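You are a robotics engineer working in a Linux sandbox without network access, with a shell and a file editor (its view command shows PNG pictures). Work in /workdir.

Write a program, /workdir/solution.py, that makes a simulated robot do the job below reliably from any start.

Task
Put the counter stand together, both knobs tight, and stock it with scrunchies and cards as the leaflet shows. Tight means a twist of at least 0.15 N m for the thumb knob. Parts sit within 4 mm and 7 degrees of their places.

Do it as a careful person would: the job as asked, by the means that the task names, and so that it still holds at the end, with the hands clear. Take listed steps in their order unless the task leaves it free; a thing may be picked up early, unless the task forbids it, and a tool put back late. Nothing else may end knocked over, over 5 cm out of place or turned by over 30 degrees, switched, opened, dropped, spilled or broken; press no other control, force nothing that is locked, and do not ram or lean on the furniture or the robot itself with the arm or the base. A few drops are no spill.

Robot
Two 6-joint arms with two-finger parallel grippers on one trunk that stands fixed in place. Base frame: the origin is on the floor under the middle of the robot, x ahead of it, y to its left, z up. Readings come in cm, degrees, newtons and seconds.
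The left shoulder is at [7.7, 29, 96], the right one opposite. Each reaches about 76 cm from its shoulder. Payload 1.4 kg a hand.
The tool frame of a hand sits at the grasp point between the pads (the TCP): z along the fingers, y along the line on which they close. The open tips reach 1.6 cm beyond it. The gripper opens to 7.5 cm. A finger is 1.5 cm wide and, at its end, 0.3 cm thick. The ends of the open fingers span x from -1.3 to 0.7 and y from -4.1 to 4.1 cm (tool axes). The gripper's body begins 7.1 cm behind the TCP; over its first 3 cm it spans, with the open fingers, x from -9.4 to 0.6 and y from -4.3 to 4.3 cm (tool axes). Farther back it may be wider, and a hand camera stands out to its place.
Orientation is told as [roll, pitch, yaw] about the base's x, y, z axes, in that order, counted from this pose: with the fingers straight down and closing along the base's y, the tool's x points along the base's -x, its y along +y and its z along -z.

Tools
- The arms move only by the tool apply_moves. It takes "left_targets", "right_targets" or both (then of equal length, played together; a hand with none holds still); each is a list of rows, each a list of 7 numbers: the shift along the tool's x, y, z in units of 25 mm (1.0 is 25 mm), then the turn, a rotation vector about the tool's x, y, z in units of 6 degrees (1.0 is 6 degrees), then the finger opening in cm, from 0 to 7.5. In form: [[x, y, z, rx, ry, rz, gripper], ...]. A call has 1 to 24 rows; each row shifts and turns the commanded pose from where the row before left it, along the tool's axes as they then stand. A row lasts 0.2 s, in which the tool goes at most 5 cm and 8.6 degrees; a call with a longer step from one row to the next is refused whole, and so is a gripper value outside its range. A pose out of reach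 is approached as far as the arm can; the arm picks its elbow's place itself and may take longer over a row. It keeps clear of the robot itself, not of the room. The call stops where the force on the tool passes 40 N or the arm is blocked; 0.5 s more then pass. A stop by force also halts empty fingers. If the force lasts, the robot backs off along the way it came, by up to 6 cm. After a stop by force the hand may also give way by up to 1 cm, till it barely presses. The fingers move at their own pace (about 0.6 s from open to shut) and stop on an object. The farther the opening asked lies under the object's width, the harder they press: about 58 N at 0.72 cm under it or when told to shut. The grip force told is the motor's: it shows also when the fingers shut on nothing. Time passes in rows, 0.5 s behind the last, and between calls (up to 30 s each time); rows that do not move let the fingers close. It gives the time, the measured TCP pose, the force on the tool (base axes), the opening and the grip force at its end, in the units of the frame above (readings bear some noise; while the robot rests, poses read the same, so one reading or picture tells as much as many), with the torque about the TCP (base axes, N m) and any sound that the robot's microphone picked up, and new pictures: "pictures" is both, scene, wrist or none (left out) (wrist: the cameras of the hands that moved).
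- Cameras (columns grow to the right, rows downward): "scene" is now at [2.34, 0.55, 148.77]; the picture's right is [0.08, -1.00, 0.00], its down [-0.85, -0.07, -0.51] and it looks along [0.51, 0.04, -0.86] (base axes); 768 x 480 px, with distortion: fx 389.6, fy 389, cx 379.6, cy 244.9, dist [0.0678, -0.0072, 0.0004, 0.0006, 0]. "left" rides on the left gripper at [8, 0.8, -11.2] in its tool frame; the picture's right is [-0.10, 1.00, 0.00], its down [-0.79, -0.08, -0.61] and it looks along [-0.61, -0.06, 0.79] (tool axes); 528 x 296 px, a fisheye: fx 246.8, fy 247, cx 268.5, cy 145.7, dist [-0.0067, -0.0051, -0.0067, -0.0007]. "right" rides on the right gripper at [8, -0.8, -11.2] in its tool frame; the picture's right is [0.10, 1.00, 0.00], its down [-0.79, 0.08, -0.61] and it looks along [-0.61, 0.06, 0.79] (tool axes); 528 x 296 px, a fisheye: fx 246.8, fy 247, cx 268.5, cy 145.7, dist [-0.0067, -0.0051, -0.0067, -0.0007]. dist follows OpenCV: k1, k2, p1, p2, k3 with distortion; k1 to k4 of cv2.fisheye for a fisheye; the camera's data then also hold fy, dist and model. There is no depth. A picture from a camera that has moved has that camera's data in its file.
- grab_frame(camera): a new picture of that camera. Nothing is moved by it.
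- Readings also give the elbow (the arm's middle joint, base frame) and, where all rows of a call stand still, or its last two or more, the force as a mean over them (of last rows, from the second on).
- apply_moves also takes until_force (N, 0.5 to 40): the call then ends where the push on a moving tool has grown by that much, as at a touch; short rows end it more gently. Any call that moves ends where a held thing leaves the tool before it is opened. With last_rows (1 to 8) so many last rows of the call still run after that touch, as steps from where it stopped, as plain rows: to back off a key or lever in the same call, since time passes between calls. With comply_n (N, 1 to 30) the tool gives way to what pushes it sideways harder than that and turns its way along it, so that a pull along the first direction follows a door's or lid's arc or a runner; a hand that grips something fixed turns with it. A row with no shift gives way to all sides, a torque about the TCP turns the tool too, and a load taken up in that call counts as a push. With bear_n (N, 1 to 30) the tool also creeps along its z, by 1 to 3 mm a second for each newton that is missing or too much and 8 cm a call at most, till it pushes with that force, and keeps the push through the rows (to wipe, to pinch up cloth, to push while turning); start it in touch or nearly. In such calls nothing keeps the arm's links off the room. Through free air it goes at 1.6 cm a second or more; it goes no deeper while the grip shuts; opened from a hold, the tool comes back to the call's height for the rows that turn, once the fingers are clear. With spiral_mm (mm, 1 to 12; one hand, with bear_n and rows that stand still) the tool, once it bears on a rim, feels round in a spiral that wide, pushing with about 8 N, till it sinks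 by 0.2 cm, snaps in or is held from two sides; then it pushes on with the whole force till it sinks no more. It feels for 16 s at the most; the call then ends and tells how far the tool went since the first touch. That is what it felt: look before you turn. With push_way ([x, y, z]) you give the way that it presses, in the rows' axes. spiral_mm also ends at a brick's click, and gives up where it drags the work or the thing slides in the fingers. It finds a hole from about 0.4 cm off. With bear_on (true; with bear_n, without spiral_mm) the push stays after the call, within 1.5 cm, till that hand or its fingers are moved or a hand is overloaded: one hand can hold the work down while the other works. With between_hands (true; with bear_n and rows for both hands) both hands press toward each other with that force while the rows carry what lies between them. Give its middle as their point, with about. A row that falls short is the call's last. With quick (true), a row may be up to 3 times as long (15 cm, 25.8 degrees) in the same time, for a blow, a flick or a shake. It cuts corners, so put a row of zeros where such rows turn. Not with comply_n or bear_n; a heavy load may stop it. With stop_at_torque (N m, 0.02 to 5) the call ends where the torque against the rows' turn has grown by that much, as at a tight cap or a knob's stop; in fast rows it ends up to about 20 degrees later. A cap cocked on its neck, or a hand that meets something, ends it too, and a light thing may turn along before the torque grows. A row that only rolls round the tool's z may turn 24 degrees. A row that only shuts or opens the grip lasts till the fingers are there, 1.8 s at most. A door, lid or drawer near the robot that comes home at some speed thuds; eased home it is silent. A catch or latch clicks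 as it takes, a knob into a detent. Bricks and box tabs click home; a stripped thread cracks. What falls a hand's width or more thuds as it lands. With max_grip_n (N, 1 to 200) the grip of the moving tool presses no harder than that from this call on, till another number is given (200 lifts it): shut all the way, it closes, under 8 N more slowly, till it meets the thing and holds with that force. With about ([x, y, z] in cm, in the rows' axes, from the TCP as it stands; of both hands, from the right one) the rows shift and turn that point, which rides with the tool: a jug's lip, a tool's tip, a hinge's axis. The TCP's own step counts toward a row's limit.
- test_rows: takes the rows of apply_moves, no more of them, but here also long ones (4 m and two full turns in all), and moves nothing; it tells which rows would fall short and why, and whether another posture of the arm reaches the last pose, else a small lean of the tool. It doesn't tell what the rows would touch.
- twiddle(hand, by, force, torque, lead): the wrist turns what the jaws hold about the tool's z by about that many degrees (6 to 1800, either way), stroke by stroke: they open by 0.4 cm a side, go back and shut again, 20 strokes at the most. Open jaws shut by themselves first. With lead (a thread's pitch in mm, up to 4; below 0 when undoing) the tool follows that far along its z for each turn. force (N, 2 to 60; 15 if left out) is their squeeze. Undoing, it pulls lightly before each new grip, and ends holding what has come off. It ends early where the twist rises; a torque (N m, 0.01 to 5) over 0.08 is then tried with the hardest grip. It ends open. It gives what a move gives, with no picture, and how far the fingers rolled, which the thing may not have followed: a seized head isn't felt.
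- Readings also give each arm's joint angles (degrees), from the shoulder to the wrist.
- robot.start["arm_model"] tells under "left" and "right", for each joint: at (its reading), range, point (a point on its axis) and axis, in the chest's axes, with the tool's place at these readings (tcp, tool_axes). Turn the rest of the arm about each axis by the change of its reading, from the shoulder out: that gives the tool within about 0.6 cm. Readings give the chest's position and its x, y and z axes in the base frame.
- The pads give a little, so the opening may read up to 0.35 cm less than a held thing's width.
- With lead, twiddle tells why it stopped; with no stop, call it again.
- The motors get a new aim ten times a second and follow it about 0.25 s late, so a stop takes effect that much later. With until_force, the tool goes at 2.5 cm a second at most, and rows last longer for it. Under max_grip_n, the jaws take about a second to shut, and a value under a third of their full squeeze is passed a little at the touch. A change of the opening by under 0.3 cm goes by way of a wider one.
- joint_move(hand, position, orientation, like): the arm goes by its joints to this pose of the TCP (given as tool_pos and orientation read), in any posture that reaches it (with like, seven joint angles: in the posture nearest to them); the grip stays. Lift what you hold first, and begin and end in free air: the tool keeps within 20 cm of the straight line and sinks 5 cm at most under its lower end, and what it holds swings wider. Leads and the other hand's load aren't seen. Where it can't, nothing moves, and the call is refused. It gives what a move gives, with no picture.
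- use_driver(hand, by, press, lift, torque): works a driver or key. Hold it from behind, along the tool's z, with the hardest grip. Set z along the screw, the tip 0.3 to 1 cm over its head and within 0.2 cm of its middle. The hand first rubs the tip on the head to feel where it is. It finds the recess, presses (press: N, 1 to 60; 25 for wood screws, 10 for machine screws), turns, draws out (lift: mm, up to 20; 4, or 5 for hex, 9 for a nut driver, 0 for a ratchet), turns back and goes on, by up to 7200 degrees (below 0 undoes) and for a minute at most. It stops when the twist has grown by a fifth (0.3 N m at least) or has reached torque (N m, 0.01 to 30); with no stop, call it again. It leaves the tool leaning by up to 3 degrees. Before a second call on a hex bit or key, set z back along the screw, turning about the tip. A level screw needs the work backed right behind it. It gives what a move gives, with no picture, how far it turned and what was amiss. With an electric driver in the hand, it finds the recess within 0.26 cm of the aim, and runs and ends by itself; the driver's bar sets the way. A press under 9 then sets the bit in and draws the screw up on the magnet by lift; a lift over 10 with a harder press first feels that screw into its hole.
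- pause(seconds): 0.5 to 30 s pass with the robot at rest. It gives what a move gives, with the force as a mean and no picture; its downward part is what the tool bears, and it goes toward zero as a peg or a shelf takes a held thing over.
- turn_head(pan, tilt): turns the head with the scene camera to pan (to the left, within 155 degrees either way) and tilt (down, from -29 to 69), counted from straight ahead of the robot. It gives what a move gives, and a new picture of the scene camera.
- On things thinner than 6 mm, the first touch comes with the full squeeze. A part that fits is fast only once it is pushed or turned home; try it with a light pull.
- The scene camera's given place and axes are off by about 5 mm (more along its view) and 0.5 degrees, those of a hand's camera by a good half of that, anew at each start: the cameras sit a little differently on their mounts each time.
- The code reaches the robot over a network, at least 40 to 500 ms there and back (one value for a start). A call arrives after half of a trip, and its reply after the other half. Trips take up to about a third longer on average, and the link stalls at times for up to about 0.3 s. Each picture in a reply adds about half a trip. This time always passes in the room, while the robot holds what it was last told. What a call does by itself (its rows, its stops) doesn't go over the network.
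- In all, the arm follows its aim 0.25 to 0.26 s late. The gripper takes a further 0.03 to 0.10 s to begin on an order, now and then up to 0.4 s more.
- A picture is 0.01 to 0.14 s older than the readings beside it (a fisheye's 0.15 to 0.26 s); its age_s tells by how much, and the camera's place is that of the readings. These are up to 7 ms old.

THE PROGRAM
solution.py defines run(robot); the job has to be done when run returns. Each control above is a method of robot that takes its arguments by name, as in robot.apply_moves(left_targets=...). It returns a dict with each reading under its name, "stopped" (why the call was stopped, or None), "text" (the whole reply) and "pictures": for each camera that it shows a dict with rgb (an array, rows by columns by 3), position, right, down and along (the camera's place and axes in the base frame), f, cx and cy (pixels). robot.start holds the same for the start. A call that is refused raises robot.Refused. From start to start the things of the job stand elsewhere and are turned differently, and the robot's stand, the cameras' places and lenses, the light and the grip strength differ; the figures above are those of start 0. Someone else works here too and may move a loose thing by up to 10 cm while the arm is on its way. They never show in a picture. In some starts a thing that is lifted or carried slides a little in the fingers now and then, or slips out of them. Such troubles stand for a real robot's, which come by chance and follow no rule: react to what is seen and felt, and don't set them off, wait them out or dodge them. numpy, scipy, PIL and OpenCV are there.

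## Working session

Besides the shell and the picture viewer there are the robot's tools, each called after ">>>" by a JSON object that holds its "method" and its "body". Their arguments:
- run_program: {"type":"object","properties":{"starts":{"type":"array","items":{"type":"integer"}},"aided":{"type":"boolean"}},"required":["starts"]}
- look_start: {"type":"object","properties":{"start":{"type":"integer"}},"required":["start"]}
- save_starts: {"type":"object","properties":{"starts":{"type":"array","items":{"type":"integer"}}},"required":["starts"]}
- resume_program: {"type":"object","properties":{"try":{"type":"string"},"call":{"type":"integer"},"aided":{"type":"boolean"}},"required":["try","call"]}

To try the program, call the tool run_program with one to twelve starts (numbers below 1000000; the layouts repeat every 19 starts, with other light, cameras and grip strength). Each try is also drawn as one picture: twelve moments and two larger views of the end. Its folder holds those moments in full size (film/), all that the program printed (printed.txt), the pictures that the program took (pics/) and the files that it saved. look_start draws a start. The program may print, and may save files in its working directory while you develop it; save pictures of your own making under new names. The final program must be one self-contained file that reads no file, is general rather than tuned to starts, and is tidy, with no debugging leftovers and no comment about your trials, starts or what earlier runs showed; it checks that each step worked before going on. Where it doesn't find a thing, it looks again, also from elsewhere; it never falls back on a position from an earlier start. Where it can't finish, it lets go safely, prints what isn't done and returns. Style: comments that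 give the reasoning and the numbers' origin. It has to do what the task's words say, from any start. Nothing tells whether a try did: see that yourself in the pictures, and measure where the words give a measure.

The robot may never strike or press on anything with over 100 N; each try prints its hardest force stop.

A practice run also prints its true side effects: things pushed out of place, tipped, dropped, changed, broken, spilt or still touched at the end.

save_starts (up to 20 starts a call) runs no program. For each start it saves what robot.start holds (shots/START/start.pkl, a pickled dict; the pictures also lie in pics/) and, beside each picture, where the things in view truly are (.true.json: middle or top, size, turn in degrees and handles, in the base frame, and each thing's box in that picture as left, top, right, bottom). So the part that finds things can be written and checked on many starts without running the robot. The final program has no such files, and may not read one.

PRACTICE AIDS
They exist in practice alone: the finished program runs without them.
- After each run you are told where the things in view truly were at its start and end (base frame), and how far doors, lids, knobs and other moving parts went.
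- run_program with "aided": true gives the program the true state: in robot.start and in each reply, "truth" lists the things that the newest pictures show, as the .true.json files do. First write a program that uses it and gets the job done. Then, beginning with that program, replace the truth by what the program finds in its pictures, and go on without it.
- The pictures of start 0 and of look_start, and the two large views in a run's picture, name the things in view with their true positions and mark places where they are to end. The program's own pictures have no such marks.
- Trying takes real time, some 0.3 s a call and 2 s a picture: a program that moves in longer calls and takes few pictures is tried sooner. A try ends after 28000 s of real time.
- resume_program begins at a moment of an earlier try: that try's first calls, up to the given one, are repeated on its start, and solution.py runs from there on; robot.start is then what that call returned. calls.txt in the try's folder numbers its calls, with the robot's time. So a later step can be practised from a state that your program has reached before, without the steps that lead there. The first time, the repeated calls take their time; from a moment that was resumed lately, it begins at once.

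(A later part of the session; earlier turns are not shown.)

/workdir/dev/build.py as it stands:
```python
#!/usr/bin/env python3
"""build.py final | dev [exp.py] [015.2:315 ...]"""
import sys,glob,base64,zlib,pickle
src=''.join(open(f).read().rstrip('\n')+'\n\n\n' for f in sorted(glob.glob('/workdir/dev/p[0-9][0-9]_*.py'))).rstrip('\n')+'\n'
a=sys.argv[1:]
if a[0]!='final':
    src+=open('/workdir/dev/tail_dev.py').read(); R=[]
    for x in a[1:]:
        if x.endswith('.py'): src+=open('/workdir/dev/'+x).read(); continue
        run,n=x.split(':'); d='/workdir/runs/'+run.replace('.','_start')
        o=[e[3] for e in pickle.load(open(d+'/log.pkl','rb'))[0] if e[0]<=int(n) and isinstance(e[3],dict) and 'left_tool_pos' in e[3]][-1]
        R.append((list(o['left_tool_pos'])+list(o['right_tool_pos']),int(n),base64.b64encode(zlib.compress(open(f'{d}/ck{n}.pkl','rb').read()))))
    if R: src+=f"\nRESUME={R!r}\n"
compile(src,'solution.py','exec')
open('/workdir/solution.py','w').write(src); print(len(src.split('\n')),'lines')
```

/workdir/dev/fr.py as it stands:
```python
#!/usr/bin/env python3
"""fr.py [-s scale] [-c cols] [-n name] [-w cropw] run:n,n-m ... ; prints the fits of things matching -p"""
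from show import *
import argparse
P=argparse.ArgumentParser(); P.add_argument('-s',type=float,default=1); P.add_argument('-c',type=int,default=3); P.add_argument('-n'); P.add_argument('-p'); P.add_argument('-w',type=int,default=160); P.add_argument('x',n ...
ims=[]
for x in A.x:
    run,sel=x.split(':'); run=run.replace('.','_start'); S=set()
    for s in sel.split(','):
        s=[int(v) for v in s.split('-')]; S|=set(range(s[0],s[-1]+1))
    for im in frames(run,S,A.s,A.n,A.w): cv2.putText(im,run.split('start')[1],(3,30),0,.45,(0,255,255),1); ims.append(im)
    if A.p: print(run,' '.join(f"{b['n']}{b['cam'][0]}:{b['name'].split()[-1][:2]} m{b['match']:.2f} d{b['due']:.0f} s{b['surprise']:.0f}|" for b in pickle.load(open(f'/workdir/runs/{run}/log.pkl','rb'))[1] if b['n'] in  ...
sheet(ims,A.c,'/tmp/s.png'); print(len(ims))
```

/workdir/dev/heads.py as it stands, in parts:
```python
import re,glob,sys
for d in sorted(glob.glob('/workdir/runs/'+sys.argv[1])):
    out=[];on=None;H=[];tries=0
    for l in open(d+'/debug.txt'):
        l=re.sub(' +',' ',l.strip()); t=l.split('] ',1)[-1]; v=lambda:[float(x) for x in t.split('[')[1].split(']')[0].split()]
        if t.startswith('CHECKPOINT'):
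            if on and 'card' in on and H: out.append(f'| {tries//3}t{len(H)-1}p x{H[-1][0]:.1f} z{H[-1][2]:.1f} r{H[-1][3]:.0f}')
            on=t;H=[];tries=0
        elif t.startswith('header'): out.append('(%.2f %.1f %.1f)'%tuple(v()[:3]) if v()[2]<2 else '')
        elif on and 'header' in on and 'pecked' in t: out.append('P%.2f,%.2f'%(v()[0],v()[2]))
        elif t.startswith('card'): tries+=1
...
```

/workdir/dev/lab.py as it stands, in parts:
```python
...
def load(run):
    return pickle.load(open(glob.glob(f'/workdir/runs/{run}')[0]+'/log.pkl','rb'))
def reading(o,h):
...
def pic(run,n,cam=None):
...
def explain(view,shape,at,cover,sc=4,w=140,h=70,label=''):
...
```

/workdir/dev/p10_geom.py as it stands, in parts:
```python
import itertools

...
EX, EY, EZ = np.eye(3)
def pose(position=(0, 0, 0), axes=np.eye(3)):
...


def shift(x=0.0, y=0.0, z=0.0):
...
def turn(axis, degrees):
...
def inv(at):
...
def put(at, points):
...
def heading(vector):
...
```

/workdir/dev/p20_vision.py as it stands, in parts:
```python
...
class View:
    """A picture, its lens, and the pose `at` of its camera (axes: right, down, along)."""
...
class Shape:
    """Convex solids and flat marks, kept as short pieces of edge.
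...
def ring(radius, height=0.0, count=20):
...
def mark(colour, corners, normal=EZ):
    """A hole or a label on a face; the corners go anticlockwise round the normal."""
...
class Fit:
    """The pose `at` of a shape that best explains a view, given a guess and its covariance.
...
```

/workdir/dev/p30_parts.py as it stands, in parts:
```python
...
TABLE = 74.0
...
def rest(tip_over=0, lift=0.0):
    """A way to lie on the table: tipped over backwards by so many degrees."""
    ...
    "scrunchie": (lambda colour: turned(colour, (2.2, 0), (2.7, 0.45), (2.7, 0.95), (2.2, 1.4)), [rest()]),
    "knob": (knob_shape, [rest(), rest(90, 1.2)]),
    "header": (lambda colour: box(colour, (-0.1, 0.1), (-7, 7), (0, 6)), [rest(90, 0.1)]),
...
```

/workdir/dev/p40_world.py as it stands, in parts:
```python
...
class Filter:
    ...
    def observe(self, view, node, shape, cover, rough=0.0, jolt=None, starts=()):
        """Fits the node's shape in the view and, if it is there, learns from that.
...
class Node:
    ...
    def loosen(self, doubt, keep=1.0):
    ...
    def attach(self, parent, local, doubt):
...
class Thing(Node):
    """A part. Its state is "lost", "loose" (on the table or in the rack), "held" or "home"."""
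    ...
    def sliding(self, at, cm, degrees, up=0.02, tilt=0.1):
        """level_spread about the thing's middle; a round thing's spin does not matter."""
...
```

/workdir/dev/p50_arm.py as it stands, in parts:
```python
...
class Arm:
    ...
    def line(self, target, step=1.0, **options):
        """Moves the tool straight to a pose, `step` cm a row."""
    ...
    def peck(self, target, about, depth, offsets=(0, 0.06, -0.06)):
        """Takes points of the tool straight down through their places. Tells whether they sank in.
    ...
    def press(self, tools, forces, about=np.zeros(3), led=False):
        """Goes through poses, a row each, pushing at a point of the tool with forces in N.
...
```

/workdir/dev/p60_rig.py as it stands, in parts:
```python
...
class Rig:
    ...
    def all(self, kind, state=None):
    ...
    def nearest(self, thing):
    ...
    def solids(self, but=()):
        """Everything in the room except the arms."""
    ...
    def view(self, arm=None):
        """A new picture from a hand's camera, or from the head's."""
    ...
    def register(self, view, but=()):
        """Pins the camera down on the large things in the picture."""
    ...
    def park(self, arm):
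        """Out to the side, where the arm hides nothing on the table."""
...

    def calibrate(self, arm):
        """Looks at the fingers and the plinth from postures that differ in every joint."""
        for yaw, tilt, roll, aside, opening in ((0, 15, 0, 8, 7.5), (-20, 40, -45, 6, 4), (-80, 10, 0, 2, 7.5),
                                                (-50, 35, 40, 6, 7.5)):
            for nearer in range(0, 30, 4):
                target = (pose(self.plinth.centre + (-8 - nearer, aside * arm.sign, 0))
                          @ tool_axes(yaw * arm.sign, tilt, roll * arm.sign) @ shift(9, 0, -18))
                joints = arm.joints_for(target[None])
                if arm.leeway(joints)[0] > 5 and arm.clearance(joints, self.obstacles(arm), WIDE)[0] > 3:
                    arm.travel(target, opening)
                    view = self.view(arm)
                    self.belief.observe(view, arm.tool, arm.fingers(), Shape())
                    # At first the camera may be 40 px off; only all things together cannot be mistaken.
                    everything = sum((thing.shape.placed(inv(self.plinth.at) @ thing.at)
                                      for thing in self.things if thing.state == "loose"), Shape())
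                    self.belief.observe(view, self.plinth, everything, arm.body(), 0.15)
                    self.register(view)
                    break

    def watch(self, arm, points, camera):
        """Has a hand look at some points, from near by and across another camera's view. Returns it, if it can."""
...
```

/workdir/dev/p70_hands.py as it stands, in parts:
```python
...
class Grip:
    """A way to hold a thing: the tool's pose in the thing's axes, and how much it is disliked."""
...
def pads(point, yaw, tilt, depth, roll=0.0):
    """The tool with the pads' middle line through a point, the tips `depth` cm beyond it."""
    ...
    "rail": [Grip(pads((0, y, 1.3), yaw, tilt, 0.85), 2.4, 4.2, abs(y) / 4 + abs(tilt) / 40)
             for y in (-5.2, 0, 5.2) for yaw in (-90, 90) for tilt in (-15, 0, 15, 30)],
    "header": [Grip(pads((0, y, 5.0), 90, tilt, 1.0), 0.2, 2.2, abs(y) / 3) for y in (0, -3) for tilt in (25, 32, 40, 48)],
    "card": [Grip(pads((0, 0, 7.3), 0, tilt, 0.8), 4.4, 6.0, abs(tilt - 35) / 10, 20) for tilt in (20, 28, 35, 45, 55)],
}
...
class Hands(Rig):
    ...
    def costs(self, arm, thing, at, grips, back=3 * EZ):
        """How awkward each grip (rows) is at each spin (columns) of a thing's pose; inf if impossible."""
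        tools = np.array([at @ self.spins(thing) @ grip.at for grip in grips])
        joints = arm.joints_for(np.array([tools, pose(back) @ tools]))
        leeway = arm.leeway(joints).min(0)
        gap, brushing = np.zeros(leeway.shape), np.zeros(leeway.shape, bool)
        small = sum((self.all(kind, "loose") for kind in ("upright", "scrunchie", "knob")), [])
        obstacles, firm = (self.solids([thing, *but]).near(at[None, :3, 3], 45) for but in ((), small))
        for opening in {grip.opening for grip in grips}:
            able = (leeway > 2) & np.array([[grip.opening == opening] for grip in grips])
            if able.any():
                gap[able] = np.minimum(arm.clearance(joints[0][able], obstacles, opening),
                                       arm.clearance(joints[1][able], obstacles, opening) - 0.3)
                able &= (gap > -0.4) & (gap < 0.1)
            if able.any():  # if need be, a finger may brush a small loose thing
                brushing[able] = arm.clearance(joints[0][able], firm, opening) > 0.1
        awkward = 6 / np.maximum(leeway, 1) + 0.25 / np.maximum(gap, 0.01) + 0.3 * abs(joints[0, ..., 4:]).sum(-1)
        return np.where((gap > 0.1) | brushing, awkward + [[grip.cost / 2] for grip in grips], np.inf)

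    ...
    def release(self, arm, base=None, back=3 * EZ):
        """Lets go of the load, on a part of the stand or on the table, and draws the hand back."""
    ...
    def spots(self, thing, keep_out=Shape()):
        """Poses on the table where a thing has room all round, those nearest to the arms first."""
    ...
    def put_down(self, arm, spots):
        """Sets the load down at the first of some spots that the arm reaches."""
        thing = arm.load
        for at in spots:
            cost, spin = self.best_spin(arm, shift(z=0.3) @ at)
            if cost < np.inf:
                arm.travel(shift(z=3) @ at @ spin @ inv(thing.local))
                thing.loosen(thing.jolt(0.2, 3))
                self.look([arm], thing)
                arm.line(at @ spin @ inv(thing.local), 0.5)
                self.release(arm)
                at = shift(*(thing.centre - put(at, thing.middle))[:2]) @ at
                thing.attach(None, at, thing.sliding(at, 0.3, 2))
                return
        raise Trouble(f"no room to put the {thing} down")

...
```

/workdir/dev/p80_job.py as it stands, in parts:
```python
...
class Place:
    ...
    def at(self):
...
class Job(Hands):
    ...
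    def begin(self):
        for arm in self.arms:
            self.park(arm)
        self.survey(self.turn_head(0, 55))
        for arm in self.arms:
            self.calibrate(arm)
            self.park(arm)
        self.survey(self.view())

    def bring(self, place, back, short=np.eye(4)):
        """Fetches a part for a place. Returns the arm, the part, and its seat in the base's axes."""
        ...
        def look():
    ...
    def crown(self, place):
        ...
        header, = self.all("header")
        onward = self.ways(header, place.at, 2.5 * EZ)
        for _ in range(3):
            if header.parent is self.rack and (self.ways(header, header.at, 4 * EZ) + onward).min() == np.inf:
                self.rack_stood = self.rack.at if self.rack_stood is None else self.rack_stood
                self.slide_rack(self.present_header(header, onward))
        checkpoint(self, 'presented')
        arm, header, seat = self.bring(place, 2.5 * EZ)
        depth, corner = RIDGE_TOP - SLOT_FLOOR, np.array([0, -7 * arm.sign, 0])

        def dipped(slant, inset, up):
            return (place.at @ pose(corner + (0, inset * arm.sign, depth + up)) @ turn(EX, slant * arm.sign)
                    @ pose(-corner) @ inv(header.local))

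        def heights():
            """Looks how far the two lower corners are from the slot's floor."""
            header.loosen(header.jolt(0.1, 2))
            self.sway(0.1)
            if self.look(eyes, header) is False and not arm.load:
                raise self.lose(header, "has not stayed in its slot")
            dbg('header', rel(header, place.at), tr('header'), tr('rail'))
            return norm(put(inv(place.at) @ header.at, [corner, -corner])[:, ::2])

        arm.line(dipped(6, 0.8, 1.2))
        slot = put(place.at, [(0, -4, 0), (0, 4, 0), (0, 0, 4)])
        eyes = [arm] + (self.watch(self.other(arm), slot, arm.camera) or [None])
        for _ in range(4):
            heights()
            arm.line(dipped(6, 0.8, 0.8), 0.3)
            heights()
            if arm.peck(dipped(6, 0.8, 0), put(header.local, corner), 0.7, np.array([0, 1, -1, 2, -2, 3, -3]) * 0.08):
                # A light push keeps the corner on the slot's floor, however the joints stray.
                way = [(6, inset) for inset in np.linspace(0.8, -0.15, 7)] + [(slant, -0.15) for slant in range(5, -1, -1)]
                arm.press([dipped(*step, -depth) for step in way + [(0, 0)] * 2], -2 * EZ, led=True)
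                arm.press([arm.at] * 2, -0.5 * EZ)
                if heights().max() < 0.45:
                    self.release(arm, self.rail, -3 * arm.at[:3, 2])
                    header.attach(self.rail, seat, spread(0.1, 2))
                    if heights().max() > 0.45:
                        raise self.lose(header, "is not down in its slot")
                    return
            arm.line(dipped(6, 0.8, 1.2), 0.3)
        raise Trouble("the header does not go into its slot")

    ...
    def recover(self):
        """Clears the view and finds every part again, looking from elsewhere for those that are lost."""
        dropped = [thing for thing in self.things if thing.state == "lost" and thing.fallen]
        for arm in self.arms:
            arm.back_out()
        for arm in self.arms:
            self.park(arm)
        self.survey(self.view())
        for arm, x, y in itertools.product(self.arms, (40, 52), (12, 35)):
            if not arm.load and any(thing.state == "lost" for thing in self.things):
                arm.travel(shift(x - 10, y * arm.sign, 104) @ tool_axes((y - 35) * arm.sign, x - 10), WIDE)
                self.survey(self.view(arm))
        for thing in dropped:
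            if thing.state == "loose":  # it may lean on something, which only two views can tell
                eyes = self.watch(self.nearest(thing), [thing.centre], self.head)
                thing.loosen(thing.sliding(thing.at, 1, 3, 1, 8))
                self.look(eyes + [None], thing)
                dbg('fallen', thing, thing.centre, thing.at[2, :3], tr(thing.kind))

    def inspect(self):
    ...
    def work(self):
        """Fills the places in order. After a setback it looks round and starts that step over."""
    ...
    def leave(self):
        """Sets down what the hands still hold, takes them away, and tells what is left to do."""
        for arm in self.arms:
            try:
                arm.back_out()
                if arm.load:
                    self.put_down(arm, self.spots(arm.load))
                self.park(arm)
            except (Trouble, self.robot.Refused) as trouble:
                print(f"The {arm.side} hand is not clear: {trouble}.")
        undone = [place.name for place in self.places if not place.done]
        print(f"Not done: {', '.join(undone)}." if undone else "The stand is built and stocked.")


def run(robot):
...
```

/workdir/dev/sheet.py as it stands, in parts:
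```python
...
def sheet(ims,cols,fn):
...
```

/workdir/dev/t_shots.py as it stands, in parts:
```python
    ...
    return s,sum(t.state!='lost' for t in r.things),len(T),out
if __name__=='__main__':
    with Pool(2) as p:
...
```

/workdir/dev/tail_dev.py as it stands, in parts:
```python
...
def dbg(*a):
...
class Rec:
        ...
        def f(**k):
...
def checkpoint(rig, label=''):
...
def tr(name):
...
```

View /tmp/s.png

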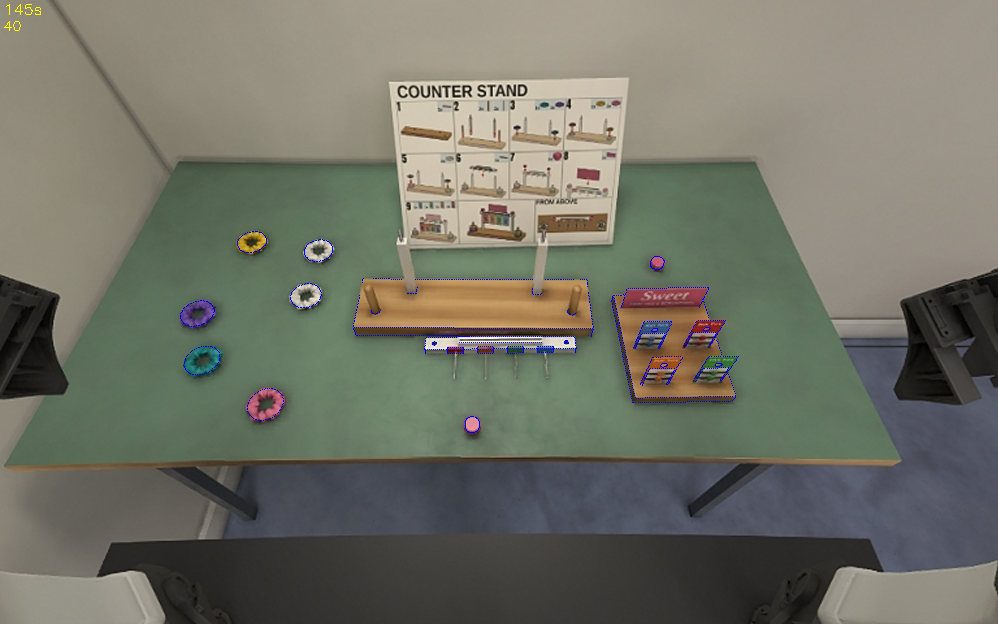

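```bash
cd /workdir/dev; sed -n 1,302p p20_vision.py
```

```text
# ---------------------------------------------------------------- pictures
# A colour is the pair log(R/G), log(B/G) less that of the table top in the same
# picture, which takes out shade and colour cast. Each class is a line between two
# such pairs (its paler and its deeper look) and a tolerance round that line.
COLOURS = {
    "table": ((0.03, 0.02), (-0.07, -0.04), 0.07),
    "white": ((0.15, 0.07), (0.22, 0.13), 0.07),
    "warm": ((0.22, 0.08), (0.31, 0.0), 0.06),  # white in the light that the plinth throws back
    "wood": ((0.33, -0.23), (0.61, -0.62), 0.14),
    "pink": ((0.68, 0.33), (1.25, 0.62), 0.19),
    "purple": ((0.52, 0.80), (0.80, 1.30), 0.24),
    "teal": ((-0.45, 0.10), (-2.50, 0.18), 0.19),
    "yellow": ((0.36, -0.90), (0.50, -2.60), 0.19),
    "red": ((1.10, 0.0), (2.50, 0.20), 0.26),
    "orange": ((0.76, -0.45), (1.05, -1.15), 0.19),
    "green": ((-0.32, -0.38), (-1.20, -1.20), 0.24),
    "blue": ((-0.05, 0.42), (-0.80, 0.90), 0.24),
}


def off_colour(chroma, name):
    """How far colours are from a class, in units of its tolerance."""
    pale, deep, tolerance = (np.float32(value) for value in COLOURS[name])
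    line = deep - pale
    part = np.clip((chroma - pale) @ line / (line @ line), 0, 1)
    return norm(chroma - pale - part[..., None] * line) / tolerance


def sample(image, pixels):
    """Bilinear look-up; pixels has the shape (rows, columns, 2)."""
    return cv2.remap(image, pixels.astype(np.float32), None, cv2.INTER_LINEAR,
                     borderMode=cv2.BORDER_REPLICATE)


def disc(radius):
    return cv2.getStructuringElement(cv2.MORPH_ELLIPSE, (2 * radius + 1,) * 2)


class View:
    """A picture, its lens, and the pose `at` of its camera (axes: right, down, along)."""

    def __init__(self, picture):
        self.rgb = picture["rgb"].astype(np.float32)
        axes = np.c_[picture["right"], picture["down"], picture["along"]]
        self.at = pose(picture["position"], Rotation.from_matrix(axes).as_matrix())
        self.told = self.at
        self.focal = np.array([picture["f"], picture["fy"]])
        self.centre = np.array([picture["cx"], picture["cy"]])
        self.dist = np.array(picture["dist"], float)
        self.fisheye = picture["model"] == "fisheye"
        self.hidden = np.ones(self.rgb.shape[:2], np.uint8)
        self.hidden[3:-3, 3:-3] = 0
        if self.fisheye:  # its picture is a circle as wide as the frame
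            rows, columns = np.indices(self.hidden.shape)
            self.hidden[np.hypot(columns - self.centre[0], rows - self.centre[1]) > 255] = 1
        self.soft = cv2.GaussianBlur(self.rgb, (0, 0), 0.7)
        logs = np.log(self.soft + 3)
        self.light = np.log(self.soft.mean(2) + 3)
        chroma = logs[..., ::2] - logs[..., 1:2]
        table = np.array([-0.18, -0.15], np.float32)
        for reach in (0.14, 0.07):
            near = (norm(chroma - table) < reach) & (self.soft[..., 1] > 50)
            if near.sum() > 500:
                table = np.median(chroma[near], 0)
        self.chroma = chroma - table
        self.table_light = np.percentile(self.light[near], 75) if near.any() else np.log(130)
        self.cache = {}

    def colour(self, name):
        """How well each pixel fits a class, from 0 to 1."""
        if name not in self.cache:
            if name == "any":
                out = np.ones_like(self.light)
            elif name == "black":  # the fingers
                out = (self.table_light - 0.45 - self.light) / 0.3
            elif name == "dark":  # darker than all round it, as a hole is
                around = cv2.morphologyEx(self.light, cv2.MORPH_CLOSE, np.ones((31, 31)))
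                out = (around - self.light) / 0.5 - 0.3
            else:
                out = 2 - 1.5 * off_colour(self.chroma, name)
                # The grippers are as colourless as the white parts, but far darker.
                dimmest = -0.95 if name in ("white", "warm") else -2.0
                out = np.minimum(out, (self.light - self.table_light - dimmest) / 0.25)
                if name == "white":  # burnt-out white has lost the picture's colour cast
                    glare = (self.light - min(self.table_light + 0.15, np.log(200))) / 0.15
                    glare = np.minimum(glare, 3 - norm(self.chroma - np.float32(COLOURS[name][1])) / 0.06)
                    out = np.max([out, self.colour("warm"), glare], 0)
            self.cache[name] = np.clip(out, 0, 1).astype(np.float32)
        return self.cache[name]

    def slope(self, name, blur):
        """Gradient of a blurred class, scaled so that a clean border gives 1."""
        if (name, blur) not in self.cache:
            image = self.light if name == "light" else self.colour(name)
            down, right = np.gradient(cv2.GaussianBlur(image, (0, 0), blur))
            self.cache[name, blur] = np.dstack([right, down]) * np.float32(2.5 * blur)
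        return self.cache[name, blur]

    def lens(self, points):
        """Pixels of points given in the camera's axes."""
        k = self.dist
        if self.fisheye:
            off = np.arctan2(norm(points[..., :2]), points[..., 2])[..., None]
            flat = unit(points[..., :2]) * off * np.polyval([*k[::-1], 1], np.minimum(off, 1.3) ** 2)
        else:
            flat = np.clip(points[..., :2] / np.maximum(points[..., 2:], 1e-3), -2, 2)
            square = (flat ** 2).sum(-1, keepdims=True)
            skew = k[[3, 2]]
            flat = flat * (np.polyval([k[4], k[1], k[0], 1], square) + 2 * (flat @ skew)[..., None]) + square * skew
        return flat * self.focal + self.centre

    def project(self, points):
        return self.lens(put(inv(self.at), points))

    def rays(self, pixels):
        flat = goal = (np.asarray(pixels, float) - self.centre) / self.focal
        for _ in range(8):  # the distortion is mild, so plain iteration undoes it
            off = norm(flat)[..., None]
            ray = np.concatenate([unit(flat) * np.sin(off), np.cos(off)] if self.fisheye
                                 else [flat, np.ones_like(off)], -1)
            flat = flat + goal - (self.lens(ray) - self.centre) / self.focal
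        return unit(ray) @ self.at[:3, :3].T

    def on_level(self, pixels, height):
        rays = self.rays(pixels)
        return self.at[:3, 3] + rays * (height - self.at[2, 3]) / np.minimum(rays[..., 2:], -1e-3)

    def shows(self, pixels):
        columns, rows = np.clip(np.rint(pixels), 0, np.array(self.hidden.shape[::-1]) - 1).astype(int).T
        return self.hidden[rows, columns] == 0


# ---------------------------------------------------------------- shapes

class Shape:
    """Convex solids and flat marks, kept as short pieces of edge.

    A piece is a row of five vectors: its middle, its extent, the normals of the two
    faces that meet there, and a direction that points out of the coloured area.
    """

    def __init__(self, pieces=np.zeros((0, 5, 3)), colours=(), solids=()):
        self.pieces, self.colours, self.solids = np.array(pieces), np.array(colours, "U8"), list(solids)

    def __add__(self, other):
        return Shape(np.r_[self.pieces, other.pieces], np.r_[self.colours, other.colours],
                     self.solids + other.solids)

    def placed(self, at):
        pieces = self.pieces @ at[:3, :3].T
        pieces[:, 0] += at[:3, 3]
        back = inv(at)
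        return Shape(pieces, self.colours, [(planes @ back, put(at, corners)) for planes, corners in self.solids])

    def bulk(self, at=np.eye(4)):
        """The solids alone, placed."""
        return Shape(solids=self.solids).placed(at)

    def corners(self):
        return np.concatenate([corners for _, corners in self.solids])

    def near(self, points, margin):
        """The solids that come within a margin of the points' bounding box."""
        low, high = points.min(0) - margin, points.max(0) + margin
        return Shape(solids=[(planes, corners) for planes, corners in self.solids
                             if (corners.max(0) > low).all() and (corners.min(0) < high).all()])

    def entry(self, eye, points):
        """Where rays from eye through points first enter a solid; 1 is at the point."""
        first = np.full(len(points), np.inf)
        for planes, _ in self.solids:
            rate = planes[:, :3] @ (points - eye).T + 1e-12
            cut = -(planes[:, :3] @ eye + planes[:, 3])[:, None] / rate
            enter = np.where(rate < 0, cut, 0).max(0)
            hit = (enter > 0) & (enter < np.where(rate > 0, cut, np.inf).min(0))
            first[hit] = np.minimum(first, enter)[hit]
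        return first

    def gap(self, points):
        """A lower bound of each point's distance from the solids."""
        gaps = [(planes[:, :3] @ points.T + planes[:, 3:]).max(0) for planes, _ in self.solids]
        return np.min(gaps + [np.full(len(points), np.inf)], 0)


def cut_up(start, end, *vectors):
    count = int(np.ceil(norm(end - start) / 0.35))
    return [[start + (end - start) * (i + 0.5) / count, (end - start) / count, *vectors] for i in range(count)]


def solid(colour, corners):
    """The convex hull of the corners; with no colour it only hides and blocks."""
    hull = ConvexHull(corners)
    pieces = []
    for face, neighbours in enumerate(hull.neighbors if colour else ()):
        for corner, other in enumerate(neighbours):
            a, b = hull.equations[[face, other], :3]
            if face < other and a @ b < 0.9999:
                pieces += cut_up(*hull.points[np.delete(hull.simplices[face], corner)], a, b, unit(a + b))
    return Shape(np.reshape(pieces, (-1, 5, 3)), [colour] * len(pieces),
                 [(np.unique(hull.equations.round(6), axis=0), hull.points[hull.vertices])])


def box(colour, xs, ys, zs):
    return solid(colour, list(itertools.product(xs, ys, zs)))


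def ring(radius, height=0.0, count=20):
    angles = (np.arange(count) + 0.5) * 2 * np.pi / count
    return np.c_[radius * np.cos(angles), radius * np.sin(angles), np.full(count, height)]


def turned(colour, *profile):
    """A round solid from (radius, height) pairs."""
    return solid(colour, np.concatenate([ring(*pair) for pair in profile]))


def mark(colour, corners, normal=EZ):
    """A hole or a label on a face; the corners go anticlockwise round the normal."""
    corners = np.array(corners, float)
    pieces = []
    for start, end in zip(corners, np.roll(corners, -1, 0)):
        pieces += cut_up(start, end, normal, normal, unit(np.cross(end - start, normal)))
    return Shape(pieces, [colour] * len(pieces))


# ---------------------------------------------------------------- fitting shapes to pictures

class Outline:
    """The pieces of a shape's edge that a view should show, and how they move with a twist."""

    def __init__(self, view, shape, at, cover):
        self.view = view
        to_camera = inv(view.at) @ at
        eye = inv(to_camera)[:3, 3]
        middle, extent, face_a, face_b, out = shape.pieces.transpose(1, 0, 2)
        sight = unit(eye - middle)
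        a, b = (sight * face_a).sum(1), (sight * face_b).sum(1)
        flat = (face_a == face_b).all(1)
        # Light comes from above: a bar's top shows against its own dim sides, and a white
        # side that is only a few pixels high takes on the colour of the table.
        brighter = (face_a - face_b) @ at[2, :3]
        lit = np.isin(shape.colours, ("white", "wood")) & (abs((face_a * face_b).sum(1)) < 0.1) & (abs(brighter) > 0.7)
        crease = lit & (a > 0) & (b > 0)
        sliver = lit & (shape.colours == "white") & (np.where((a > b)[:, None], face_a, face_b) @ at[2, :3] < 0.3)
        sliver &= np.maximum(a, b) * view.focal[0] < 3.5 * norm(eye - middle)
        out = np.where(crease[:, None], (face_b - face_a) * brighter[:, None], out)
        keep = np.where(flat, a > 0.2, (a * b < 0) & ~sliver | crease)
        keep = np.flatnonzero(keep & view.shows(view.lens(put(to_camera, middle))))
        middle, extent, flat = middle[keep], extent[keep], (flat | crease)[keep]
        side = unit(np.cross(extent, sight[keep]))
        side *= np.sign((side * out[keep]).sum(1))[:, None]
        # An outer edge counts only where the shape itself is not behind it.
        clear = shape.entry(eye, middle + 0.06 * side) > np.where(flat, 0.98, 1e9)
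        clear &= cover.entry(view.at[:3, 3], put(at, middle)) > 1 - 0.3 / norm(eye - middle)
        for margin in (-0.013, 0.013):  # three pixels either way
            beside = middle + margin * side * norm(eye - middle)[:, None]
            clear &= cover.entry(view.at[:3, 3], put(at, beside)) > 0.97
        pixels = view.lens(put(to_camera, middle))
        along = (view.lens(put(to_camera, middle + 0.01 * extent)) - pixels) * 100
        normals = unit(along)[:, ::-1] * [1, -1]
        normals *= np.sign(((view.lens(put(to_camera, middle + 0.01 * side)) - pixels) * normals).sum(1))[:, None]
        self.pixels, self.normals, self.points = pixels[clear], normals[clear], middle[clear]
        self.colours = shape.colours[keep][clear]
        self.weights = np.minimum(norm(along[clear]) / 3, 1)  # pieces under 3 px share their evidence
        self.flow = np.stack([view.lens(put(moved(to_camera, step), self.points)) - self.pixels
                              for step in np.eye(6) * 1e-4], -1) * 1e4

    def scores(self, twists, blur):
        """The share of the outline that lies on a border of the right colour, for each twist."""
        total = np.zeros(len(twists))
        thin = 1 + len(self.pixels) // 250
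        for name in set(self.colours):
            pick = np.flatnonzero(self.colours == name)[::thin]
            pixels = (self.pixels[pick, :, None] + self.flow[pick] @ twists.T + 0.5).astype(int)
            cells = tuple(np.clip(pixels[:, 1 - i], 0, size - 1) for i, size in enumerate(self.view.light.shape))
            border, shade = (np.einsum("ntk,nk->nt", self.view.slope(image, blur)[cells], self.normals[pick])
                             for image in (name, "light"))
            # A step in brightness counts a little too: white on a white wall has nothing else.
            total += thin * self.weights[pick] @ np.maximum(-border, np.minimum(2 * abs(shade), 0.4))
        return total / max(self.weights.sum(), 3)

    def edges(self, reach):
        """Per piece: pixels to the likeliest edge, the trust in it, and whether both sides have its colour."""
        steps = np.arange(-reach - 3, reach + 3.1, 0.5)
        line = self.pixels[:, None] + steps[:, None] * self.normals[:, None]
        rgb = sample(self.view.soft, line)
        fits = np.zeros(line.shape[:2])
        for name in set(self.colours):
            fits[self.colours == name] = sample(self.view.colour(name), line[self.colours == name])
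        change = norm(rgb[:, 7:-5] - rgb[:, 5:-7])
        contrast = norm(rgb[:, 9:-3] - rgb[:, 3:-9]) / (norm(rgb[:, 6:-6]) + 30)
        inside, outside = np.maximum(fits[:, :-12], fits[:, 3:-9]), fits[:, 12:]
        trust = np.clip(contrast / 0.15 - 0.2, 0, 1) * inside * (1 - 0.6 * outside)
        before, here, after = change[:, :-2], change[:, 1:-1], change[:, 2:]
        trust = trust[:, 1:-1] * (here >= before) * (here > after)
        best = (trust * (contrast[:, 1:-1] + 0.1) * np.exp(-(steps[7:-7] / reach) ** 2)).argmax(1)
        before, here, after, trust = (v[np.arange(len(best)), best] for v in (before, here, after, trust))
        peak = np.clip((after - before) / (4 * here - 2 * before - 2 * after + 1e-9), -1, 1)
        blended = np.minimum(inside, outside)[:, inside.shape[1] // 2] > 0.3
        return steps[7 + best] + 0.5 * peak, trust, blended
```

```bash
cd /workdir/dev; cat > t_tip.py <<'E'
from lab import *
from multiprocessing import Pool
def one(run):
    L,obs=load(run); out=[]; t=Thing(Filter(),'knob','pink'); last=0
    for b in obs:
        if 'knob' not in b['name'] or b['cam']=='scene' or abs(b['at'][2,3]-74)>.1: continue
        first=b['n']>last+8; last=b['n']
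        if not first: continue
        v=View(pic(run,b['n'])); v.at=b['view']; c=put(b['at'],t.middle); res=[]
        for r in (rest(),rest(44,.42),rest(90,1.2),rest(180,1.9)):
            P=[shift(*c[:2],TABLE)@turn(EZ,y)@shift(*-put(r,t.middle)[:2])@r for y in (range(0,360,30) if abs(r[2,2])<.9 else [0])]
            F=[Fit(v,t.shape,a,t.sliding(a,.4,10,.5),Shape()) for a in P]; f=max(F,key=lambda f:f.match); res.append(f'{f.match*100:.0f}')
            if r[2,2]>.9: dz=f.at[2,3]-74
        out.append(f"{b['n']} {b['match']*100:.0f} dz{dz:.1f} "+'/'.join(res))
    return run[-2:],' | '.join(out)
if __name__=='__main__':
    with Pool(2) as p:
        for o in p.map(one,[d.split('/')[-1] for d in sorted(glob.glob('/workdir/runs/'+sys.argv[1]))]): print(*o)
E
OMP_NUM_THREADS=1 timeout 550 python3 t_tip.py '038*'
```

```text
31 163 90 dz0.4 96/98/96/96 | 345 88 dz0.2 90/98/95/89 | 540 90 dz0.2 87/100/88/96
32 155 96 dz0.2 96/96/94/96 | 170 90 dz0.2 86/95/95/92 | 348 94 dz0.1 94/98/98/96 | 541 94 dz0.3 96/93/90/96
33 158 91 dz0.2 93/90/91/90 | 352 57 dz0.2 60/83/84/62
34 174 94 dz0.2 96/93/92/96 | 188 92 dz0.3 90/91/90/93 | 404 91 dz0.3 91/98/93/92 | 587 96 dz0.3 96/94/94/96
35 182 73 dz0.2 87/92/90/55 | 392 94 dz0.3 94/100/96/94 | 582 91 dz0.3 91/96/92/91
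36 210 95 dz0.2 93/92/86/94 | 405 91 dz0.2 91/93/91/92 | 601 88 dz0.3 92/100/96/92
37 173 96 dz0.3 96/100/95/94 | 383 96 dz0.2 94/99/98/93 | 577 96 dz0.2 86/95/93/90
38 160 87 dz0.1 87/97/85/88 | 173 82 dz0.1 87/87/84/79 | 442 100 dz0.2 98/100/100/100 | 651 98 dz0.1 98/96/96/96
39 172 86 dz0.2 90/96/91/94 | 371 96 dz0.3 96/94/96/96 | 561 86 dz0.4 92/93/94/89
40 
41 160 76 dz-0.1 81/100/87/85 | 371 92 dz0.2 92/95/96/92 | 573 87 dz0.3 85/98/94/86
42 172 84 dz0.1 90/91/89/93 | 354 86 dz0.3 86/98/92/87 | 563 96 dz0.3 96/98/97/95
```

```bash
cd /workdir/dev; sed -i "s/last=0$/last=0; t.shape=t.shape+mark('any',ring(1.17,1.87))/; s/t.sliding(a,.4,10,.5)/t.sliding(a,.4,10,.2)/" t_tip.py; OMP_NUM_THREADS=1 timeout 550 python3 t_tip.py '038*'; cat > a_.py <<'E'
from lab import *
run='038_start33'; L,obs=load(run); ims=[]; t=Thing(Filter(),'knob','pink'); t.shape=t.shape+mark('any',ring(1.17,1.87))
for n in (158,352,355):
    b=[b for b in obs if b['n']==n and 'knob' in b['name']][0]
    v=View(pic(run,n)); v.at=b['view']; c=put(b['at'],t.middle)
    for r in (rest(),rest(44,.42),rest(90,1.2)):
        P=[shift(*c[:2],TABLE)@turn(EZ,y)@shift(*-put(r,t.middle)[:2])@r for y in (range(0,360,30) if abs(r[2,2])<.9 else [0])]
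        f=max([Fit(v,t.shape,a,t.sliding(a,.4,10,.5),Shape()) for a in P],key=lambda f:f.match)
        ims.append(explain(v,t.shape,f.at,Shape(),5,60,56,f'{n} {f.match:.2f} {heading(f.at[:,2]):.0f}'))
sheet(ims,5,'/tmp/s.png')
E
python3 a_.py
```

```text
31 163 90 dz0.2 88/89/85/75 | 345 88 dz0.1 87/92/90/81 | 540 90 dz0.1 84/94/91/82
32 155 96 dz0.1 93/92/88/92 | 170 90 dz0.1 87/89/89/79 | 348 94 dz0.1 92/92/91/88 | 541 94 dz0.2 90/88/79/82
33 158 91 dz0.1 87/91/91/91 | 352 57 dz0.1 69/83/83/53
34 174 94 dz0.1 90/87/88/88 | 188 92 dz0.2 89/87/88/79 | 404 91 dz0.2 90/88/88/87 | 587 96 dz0.2 91/90/92/84
35 182 73 dz0.1 86/92/86/65 | 392 94 dz0.2 92/92/87/84 | 582 91 dz0.2 87/89/81/79
36 210 95 dz0.1 92/89/85/78 | 405 91 dz0.1 94/89/85/86 | 601 88 dz0.1 90/91/92/80
37 173 96 dz0.2 91/93/87/82 | 383 96 dz0.1 90/93/92/87 | 577 96 dz0.1 88/91/88/82
38 160 87 dz0.1 90/92/88/82 | 173 82 dz0.1 87/90/86/77 | 442 100 dz0.1 91/92/95/89 | 651 98 dz0.0 93/91/90/98
39 172 86 dz0.1 90/92/87/83 | 371 96 dz0.2 92/86/86/92 | 561 86 dz0.2 81/87/83/74
40 
41 160 76 dz-0.1 84/95/87/85 | 371 92 dz0.1 84/90/87/88 | 573 87 dz0.2 83/92/86/77
42 172 84 dz0.1 90/85/89/85 | 354 86 dz0.2 85/89/87/84 | 563 96 dz0.2 90/87/88/83
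```

View /tmp/s.png

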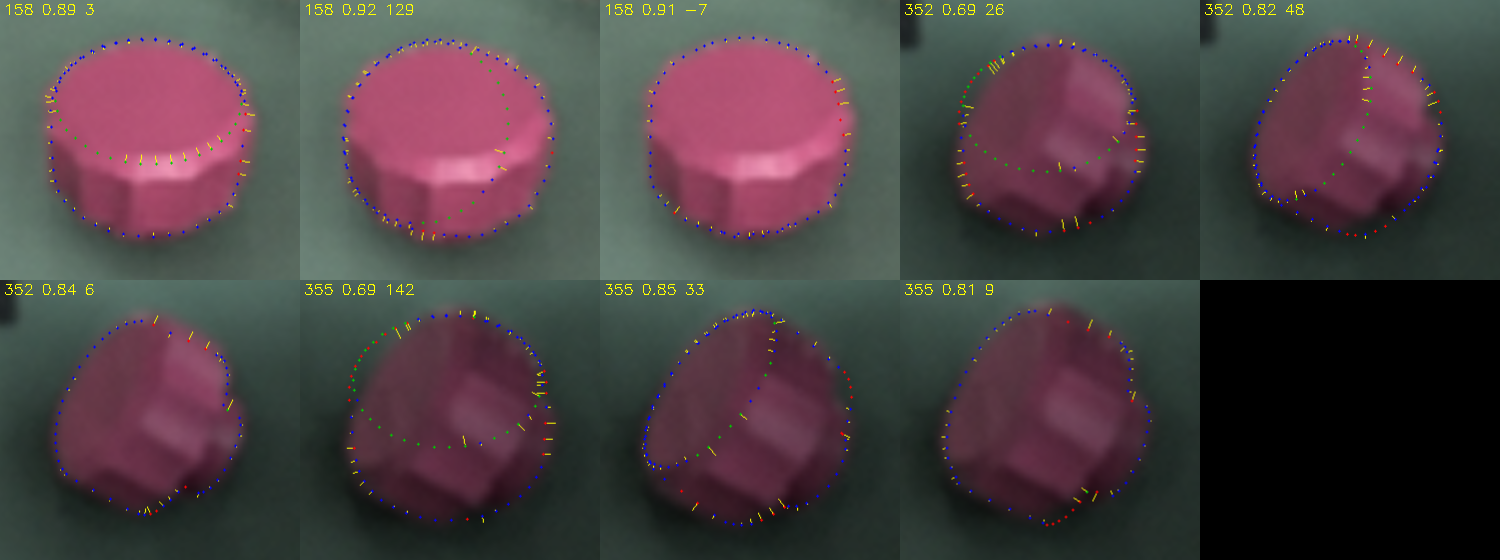

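```bash
cd /workdir/dev; ./E <<'E'
sub("""        lit = np.isin(shape.colours, ("white", "wood")) & (abs((face_a * face_b).sum(1)) < 0.1) & (abs(brighter) > 0.7)
""","""        square = abs((face_a * face_b).sum(1)) < 0.1
        lit = np.isin(shape.colours, ("white", "wood")) & square & (abs(brighter) > 0.7)
""")
sub("""        out = np.where(crease[:, None]""","""        sliver |= square & (shape.colours == "pink") & (np.maximum(a, b) < 0.2)  # grazed, the header's letters turn it white
        out = np.where(crease[:, None]""")
sub("np.array([0, -7 * arm.sign, 0])","np.array([0, 7 * arm.sign, 0])  # the corner next to the camera")
sub("""(0, inset * arm.sign, depth + up)) @ turn(EX, slant * arm.sign)""","""(0, -inset * arm.sign, depth + up)) @ turn(EX, -slant * arm.sign)""")
sub("""        arm.line(dipped(6, 0.8, 1.2))
""","""        arm.line(dipped(8, 0.8, 1.2))
""")
sub("arm.line(dipped(6, 0.8, 0.8), 0.3)","arm.line(dipped(8, 0.8, 0.8), 0.3)")
sub("arm.line(dipped(6, 0.8, 1.2), 0.3)","arm.line(dipped(8, 0.8, 1.2), 0.3)")
sub("arm.peck(dipped(6, 0.8, 0)","arm.peck(dipped(8, 0.8, 0)")
sub("""                # A light push keeps the corner on the slot's floor, however the joints stray.
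                way = [(6, inset) for inset in np.linspace(0.8, -0.15, 7)] + [(slant, -0.15) for slant in range(5, -1, -1)]
                arm.press([dipped(*step, -depth) for step in way + [(0, 0)] * 2], -2 * EZ, led=True)
""","""                # The slot is only a millimetre longer than the header, so the corner is pushed against its end.
                way = [(8, inset) for inset in np.linspace(0.8, -0.2, 8)] + [(slant, -0.2) for slant in range(7, -1, -1)]
                pushes = [min(i / 2, 2.5) * arm.sign * place.at[:3, 1] - 1.5 * EZ for i in range(len(way))]
                arm.press([dipped(*step, -depth) for step in way + [(0, 0)] * 3], pushes + [-2 * EZ] * 3,
                          put(header.local, corner), led=True)
""")
sub("""                arm.line(at @ spin @ inv(thing.local), 0.5)
                self.release(arm)
""","""                tool = at @ spin @ inv(thing.local)
                arm.line(tool, 0.5)
                # Far out the height may be a centimetre off, and a knob tips over if it drops that far.
                arm.press([tool] * 7, np.outer((0.5, 1, 1.5, 2, 2.5, 2.5, 2.5), -EZ), led=True)
                dbg('touched', thing, (arm.at - tool)[:3, 3], arm.force)
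                arm.press([arm.at] * 2, -0.5 * EZ)
                self.release(arm)
""")
sub("""for yaw in (-90, 90) for tilt in (-15, 0, 15, 30)],
""","""for yaw in (-90, 90) for tilt in (-15, 0, 15, 30)]
    + [Grip(pads((0, 0, 2.4), yaw, tilt, 0.45), 1.2, 2.8, 12, relay=True) for yaw in (-90, 90) for tilt in (0, 25)],  # by its ridge
""")
sub("""small = sum((self.all(kind, "loose") for kind in ("upright", "scrunchie", "knob")), [])""",
    """low = sum((self.all(kind, "loose") for kind in ("upright", "scrunchie", "knob", "rail", "plinth", "rack")), [])""")
sub("for but in ((), small))","for but in ((), low))")
sub("a finger may brush a small loose thing","a finger may brush a low, loose thing")
sub("""                    self.put_down(arm, self.spots(arm.load))
                self.park(arm)""","""                    spots = self.spots(arm.load)  # a card cannot be laid flat; stood on its edge, it lies down itself
                    self.put_down(arm, spots + [at @ inv(arm.load.rests[0]) for at in spots])
                self.park(arm)""")
sub("[rest(), rest(90, 1.2)]","[rest(), rest(90, 1.2), rest(50, 0.5)]")
sub("""        for thing in dropped:
            if thing.state == "loose":  # it may lean on something, which only two views can tell
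                eyes = self.watch(self.nearest(thing), [thing.centre], self.head)
                thing.loosen(thing.sliding(thing.at, 1, 3, 1, 8))
                self.look(eyes + [None], thing)
                dbg('fallen', thing, thing.centre, thing.at[2, :3], tr(thing.kind))
""","""        for arm in self.arms:
            if arm.load and arm.load.kind not in ("header", "card"):  # it may sit badly in the fingers
                dropped.append(arm.load)
                with contextlib.suppress(Trouble):
                    self.put_down(arm, self.spots(arm.load))
        for thing in dropped:
            if thing.state == "loose":
                self.study(thing)
""")
sub("""    def calibrate(self, arm):""","""    def study(self, thing):
        \"\"\"Looks from three sides how a thing lies. One view does not tell whether it leans on something.\"\"\"
        arm, views = self.nearest(thing), [self.view()]
        thing.loosen(thing.sliding(thing.at, 1, 3, 1, 0.1 if thing.kind == "knob" else 8))
        self.observe(views[0], thing)
        while len(views) < 3 and self.watch(arm, [thing.centre], views[-1]):
            views.append(self.view(arm))
            self.register(views[-1], [thing])
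            self.observe(views[-1], thing)
        if thing.kind == "knob":  # nearly a ball in outline, so all its ways to lie are tried in all views
            cover, centre = self.solids([thing]), thing.centre
            guesses = [pose(centre) @ turn(EZ, yaw) @ pose(axes=lying[:3, :3]) @ pose(-thing.middle)
                       for lying in thing.rests for yaw in (range(0, 360, 20) if lying[0, 2] > 0.1 else [0])]
            scores = [np.mean([Fit(view, thing.shape, at, thing.sliding(at, 0.2, 4, 0.2), cover).match for view in views[-2:]])
                      + 0.05 * at[2, 2] for at in guesses]
            at = guesses[np.argmax(scores)]
            dbg('scores', (np.array(scores) * 100).round().astype(int))
            thing.attach(None, at, thing.sliding(at, 0.3, 5, 0.2))
        dbg('fallen', thing, thing.centre, thing.at[:3, 2], tr(thing.kind))

    def calibrate(self, arm):""")
sub("import itertools","import contextlib\nimport itertools")
E
head -12 p10_geom.py
cat > e13.py <<'E'
def experiment(job):
    for k in job.all('knob'): job.study(k)
    job.work(); checkpoint(job,'end'); job.leave()
E
./build.py dev e13.py 038.33:350
```

```text
import contextlib
import itertools

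import cv2
import numpy as np
from scipy.spatial import ConvexHull
from scipy.spatial.transform import Rotation

# ---------------------------------------------------------------- poses
# A pose is a 4 x 4 matrix, lengths are in cm. A "twist" is a small change of a
# pose in its own axes: three shifts, then a rotation vector in radians.

2419 lines
```

>>> {"method": "resume_program", "body": {"try": "038_start33", "call": 350, "aided": true}}

```text
start 33: the program ran to its end; ended at 1605 s after 635 calls; force stops 0; side effects: none; picture: runs/039_start33/film.png
truly, at the start (base frame, cm): stand plinth middle [58.1, 4.4, 75.3], turned -98.0 degrees; stand upright middle [30.5, 19.5, 74.8], turned 83.0 degrees; scrunchie post middle [42.4, 20.8, 78.4], turned -96.0 degrees; stand upright middle [38.2, 19.1, 74.8], turned 95.0 degrees; scrunchie post middle [45.0, 14.5, 78.4], turned -66.0 degrees; hook rail middle [36.1, -5.2, 75.3], turned 105.0 degrees; header card middle [62.3, -28.5, 77.6], turned -88.0 degrees; hang card middle [53.8, -33.0, 78.8], turned -88.0 degrees; hang card middle [46.9, -24.8, 78.8], turned -88.0 degrees; hang card middle [47.2, -33.2, 78.8], turned -88.0 degrees; hang card middle [53.5, -24.6, 78.8], turned -88.0 degrees; stand scrunchie middle [47.2, 33.7, 74.7], turned -174.0 degrees; stand scrunchie middle [52.1, 54.5, 74.7], turned -50.0 degrees; stand scrunchie middle [62.6, 49.0, 74.7], turned -114.0 degrees; stand scrunchie middle [35.7, 40.0, 74.7], turned 53.0 degrees; stand scrunchie middle [48.0, 42.9, 74.7], turned -13.0 degrees
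truly, at the end (base frame, cm): stand plinth middle [41.0, 2.6, 75.3], turned -95.0 degrees; stand upright middle [44.8, 13.8, 83.4], turned -8.0 degrees; scrunchie post middle [40.8, 20.3, 79.2], turned -95.0 degrees; stand upright middle [42.7, -9.0, 83.4], turned -8.0 degrees; scrunchie post middle [37.6, -14.8, 79.2], turned -75.0 degrees; hook rail middle [41.1, 2.7, 90.9], turned -95.0 degrees; header card middle [44.0, 2.4, 94.2], turned -95.0 degrees; hang card middle [40.3, 10.6, 87.9], turned -96.0 degrees; hang card middle [40.0, 5.5, 87.9], turned -95.0 degrees; hang card middle [39.6, 0.2, 87.9], turned -95.0 degrees; hang card middle [38.9, -4.9, 87.9], turned -95.0 degrees; stand scrunchie middle [40.9, 20.2, 77.3], turned 133.0 degrees; stand scrunchie middle [41.1, 20.2, 78.7], turned -90.0 degrees; stand scrunchie middle [38.0, -14.8, 80.1], turned -164.0 degrees; stand scrunchie middle [37.5, -14.6, 77.3], turned 2.0 degrees; stand scrunchie middle [37.7, -14.8, 78.7], turned -64.0 degrees
The stand is built and stocked.
```

```bash
cd /workdir/dev; ./D 039.33 350 470 200 | grep -v felt | head -50; python3 heads.py '039*'; grep -A25 presented /workdir/runs/039_start33/debug.txt | grep -E "header|pecked" | tr -s ' '| cut -c1-160; ./fr.py -c 6 -s 4 -w 66 -n knob 039.33:350-420
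```

```text
[356] scores [75 66 60 83 81 73 67 75 81 72 70 68 78 78 74 74 79 84 68 73 89 89 81 76 78 82 84 80 75 74 76 65 74 80 80 74 71]
[356] fallen pink knob [28.79 24.53 75.35] [0.72 0.26 0.64] []
[362] scores [99 65 66 72 66 72 68 70 71 70 67 68 76 74 71 73 72 72 67 70 70 74 72 74 66 74 74 75 77 77 76 70 70 74 71 66 78]
[362] fallen pink knob [ 47.72 -41.32 75.22] [0. 0. 1.] []
[362] CHECKPOINT left pink knob
[372] stroke left 24 3.67
[374] knob [ 0.03 -0. 2.26]
[377] knob [ 0.05 -0.01 1.38]
[385] pecked 0 [-0.12 -0.02 -0.14]
[387] knob [0.13 0.26 0.66]
[389] knob [0.21 0.11 1.48] pulled 1.52 0.68
[393] knob [ 0.14 -0.03 1.67] pulled 1.7 0.9
[394] knob [ 0.13 -0.07 1.7 ]
[399] pecked 0 [-0.05 -0.11 -0.11]
[401] knob [0.01 0.28 0.62]
[403] knob [-0.03 0.37 0.67] pulled 1.08 0.78
33   (-0.00 -0.0 -0.1) (0.01 -0.0 -0.1) | 1t1p x0.1 z-0.1 r-4 | 1t1p x0.1 z-0.1 r-1 | 1t2p x-0.2 z-0.0 r1 | 1t1p x-0.0 z-0.1 r-4
[827 1329s] header [-0.14 0.91 3.25 7.31 -0.04 0.25] [([43.8, 3.0, 97.6], [93.7, 101.4], -95.0)] [([41.2, 2.7, 91.0], [89.6, 92.3], -95.0)]
[830 1331s] header [-0.18 0.75 2.65 7.97 0.11 0.19] [([43.8, 2.8, 96.9], [93.0, 100.9], -95.0)] [([41.2, 2.7, 91.0], [89.6, 92.3], -95.0)]
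[834 1341s] pecked 0.0 [-0.05 0.02 -0.46]
[838 1347s] header [-0. -0.03 -0.09 0.14 0.2 -0.03] [([43.9, 2.4, 94.2], [91.2, 97.2], -95.0)] [([41.1, 2.7, 90.9], [89.6, 92.3], -95.0)]
[842 1350s] header [ 0.01 -0.02 -0.12 0.05 2.71 -0.08] [([44.0, 2.4, 94.2], [91.2, 97.2], -95.0)] [([41.1, 2.7, 90.9], [89.6, 92.3], -95.0)]
14
```

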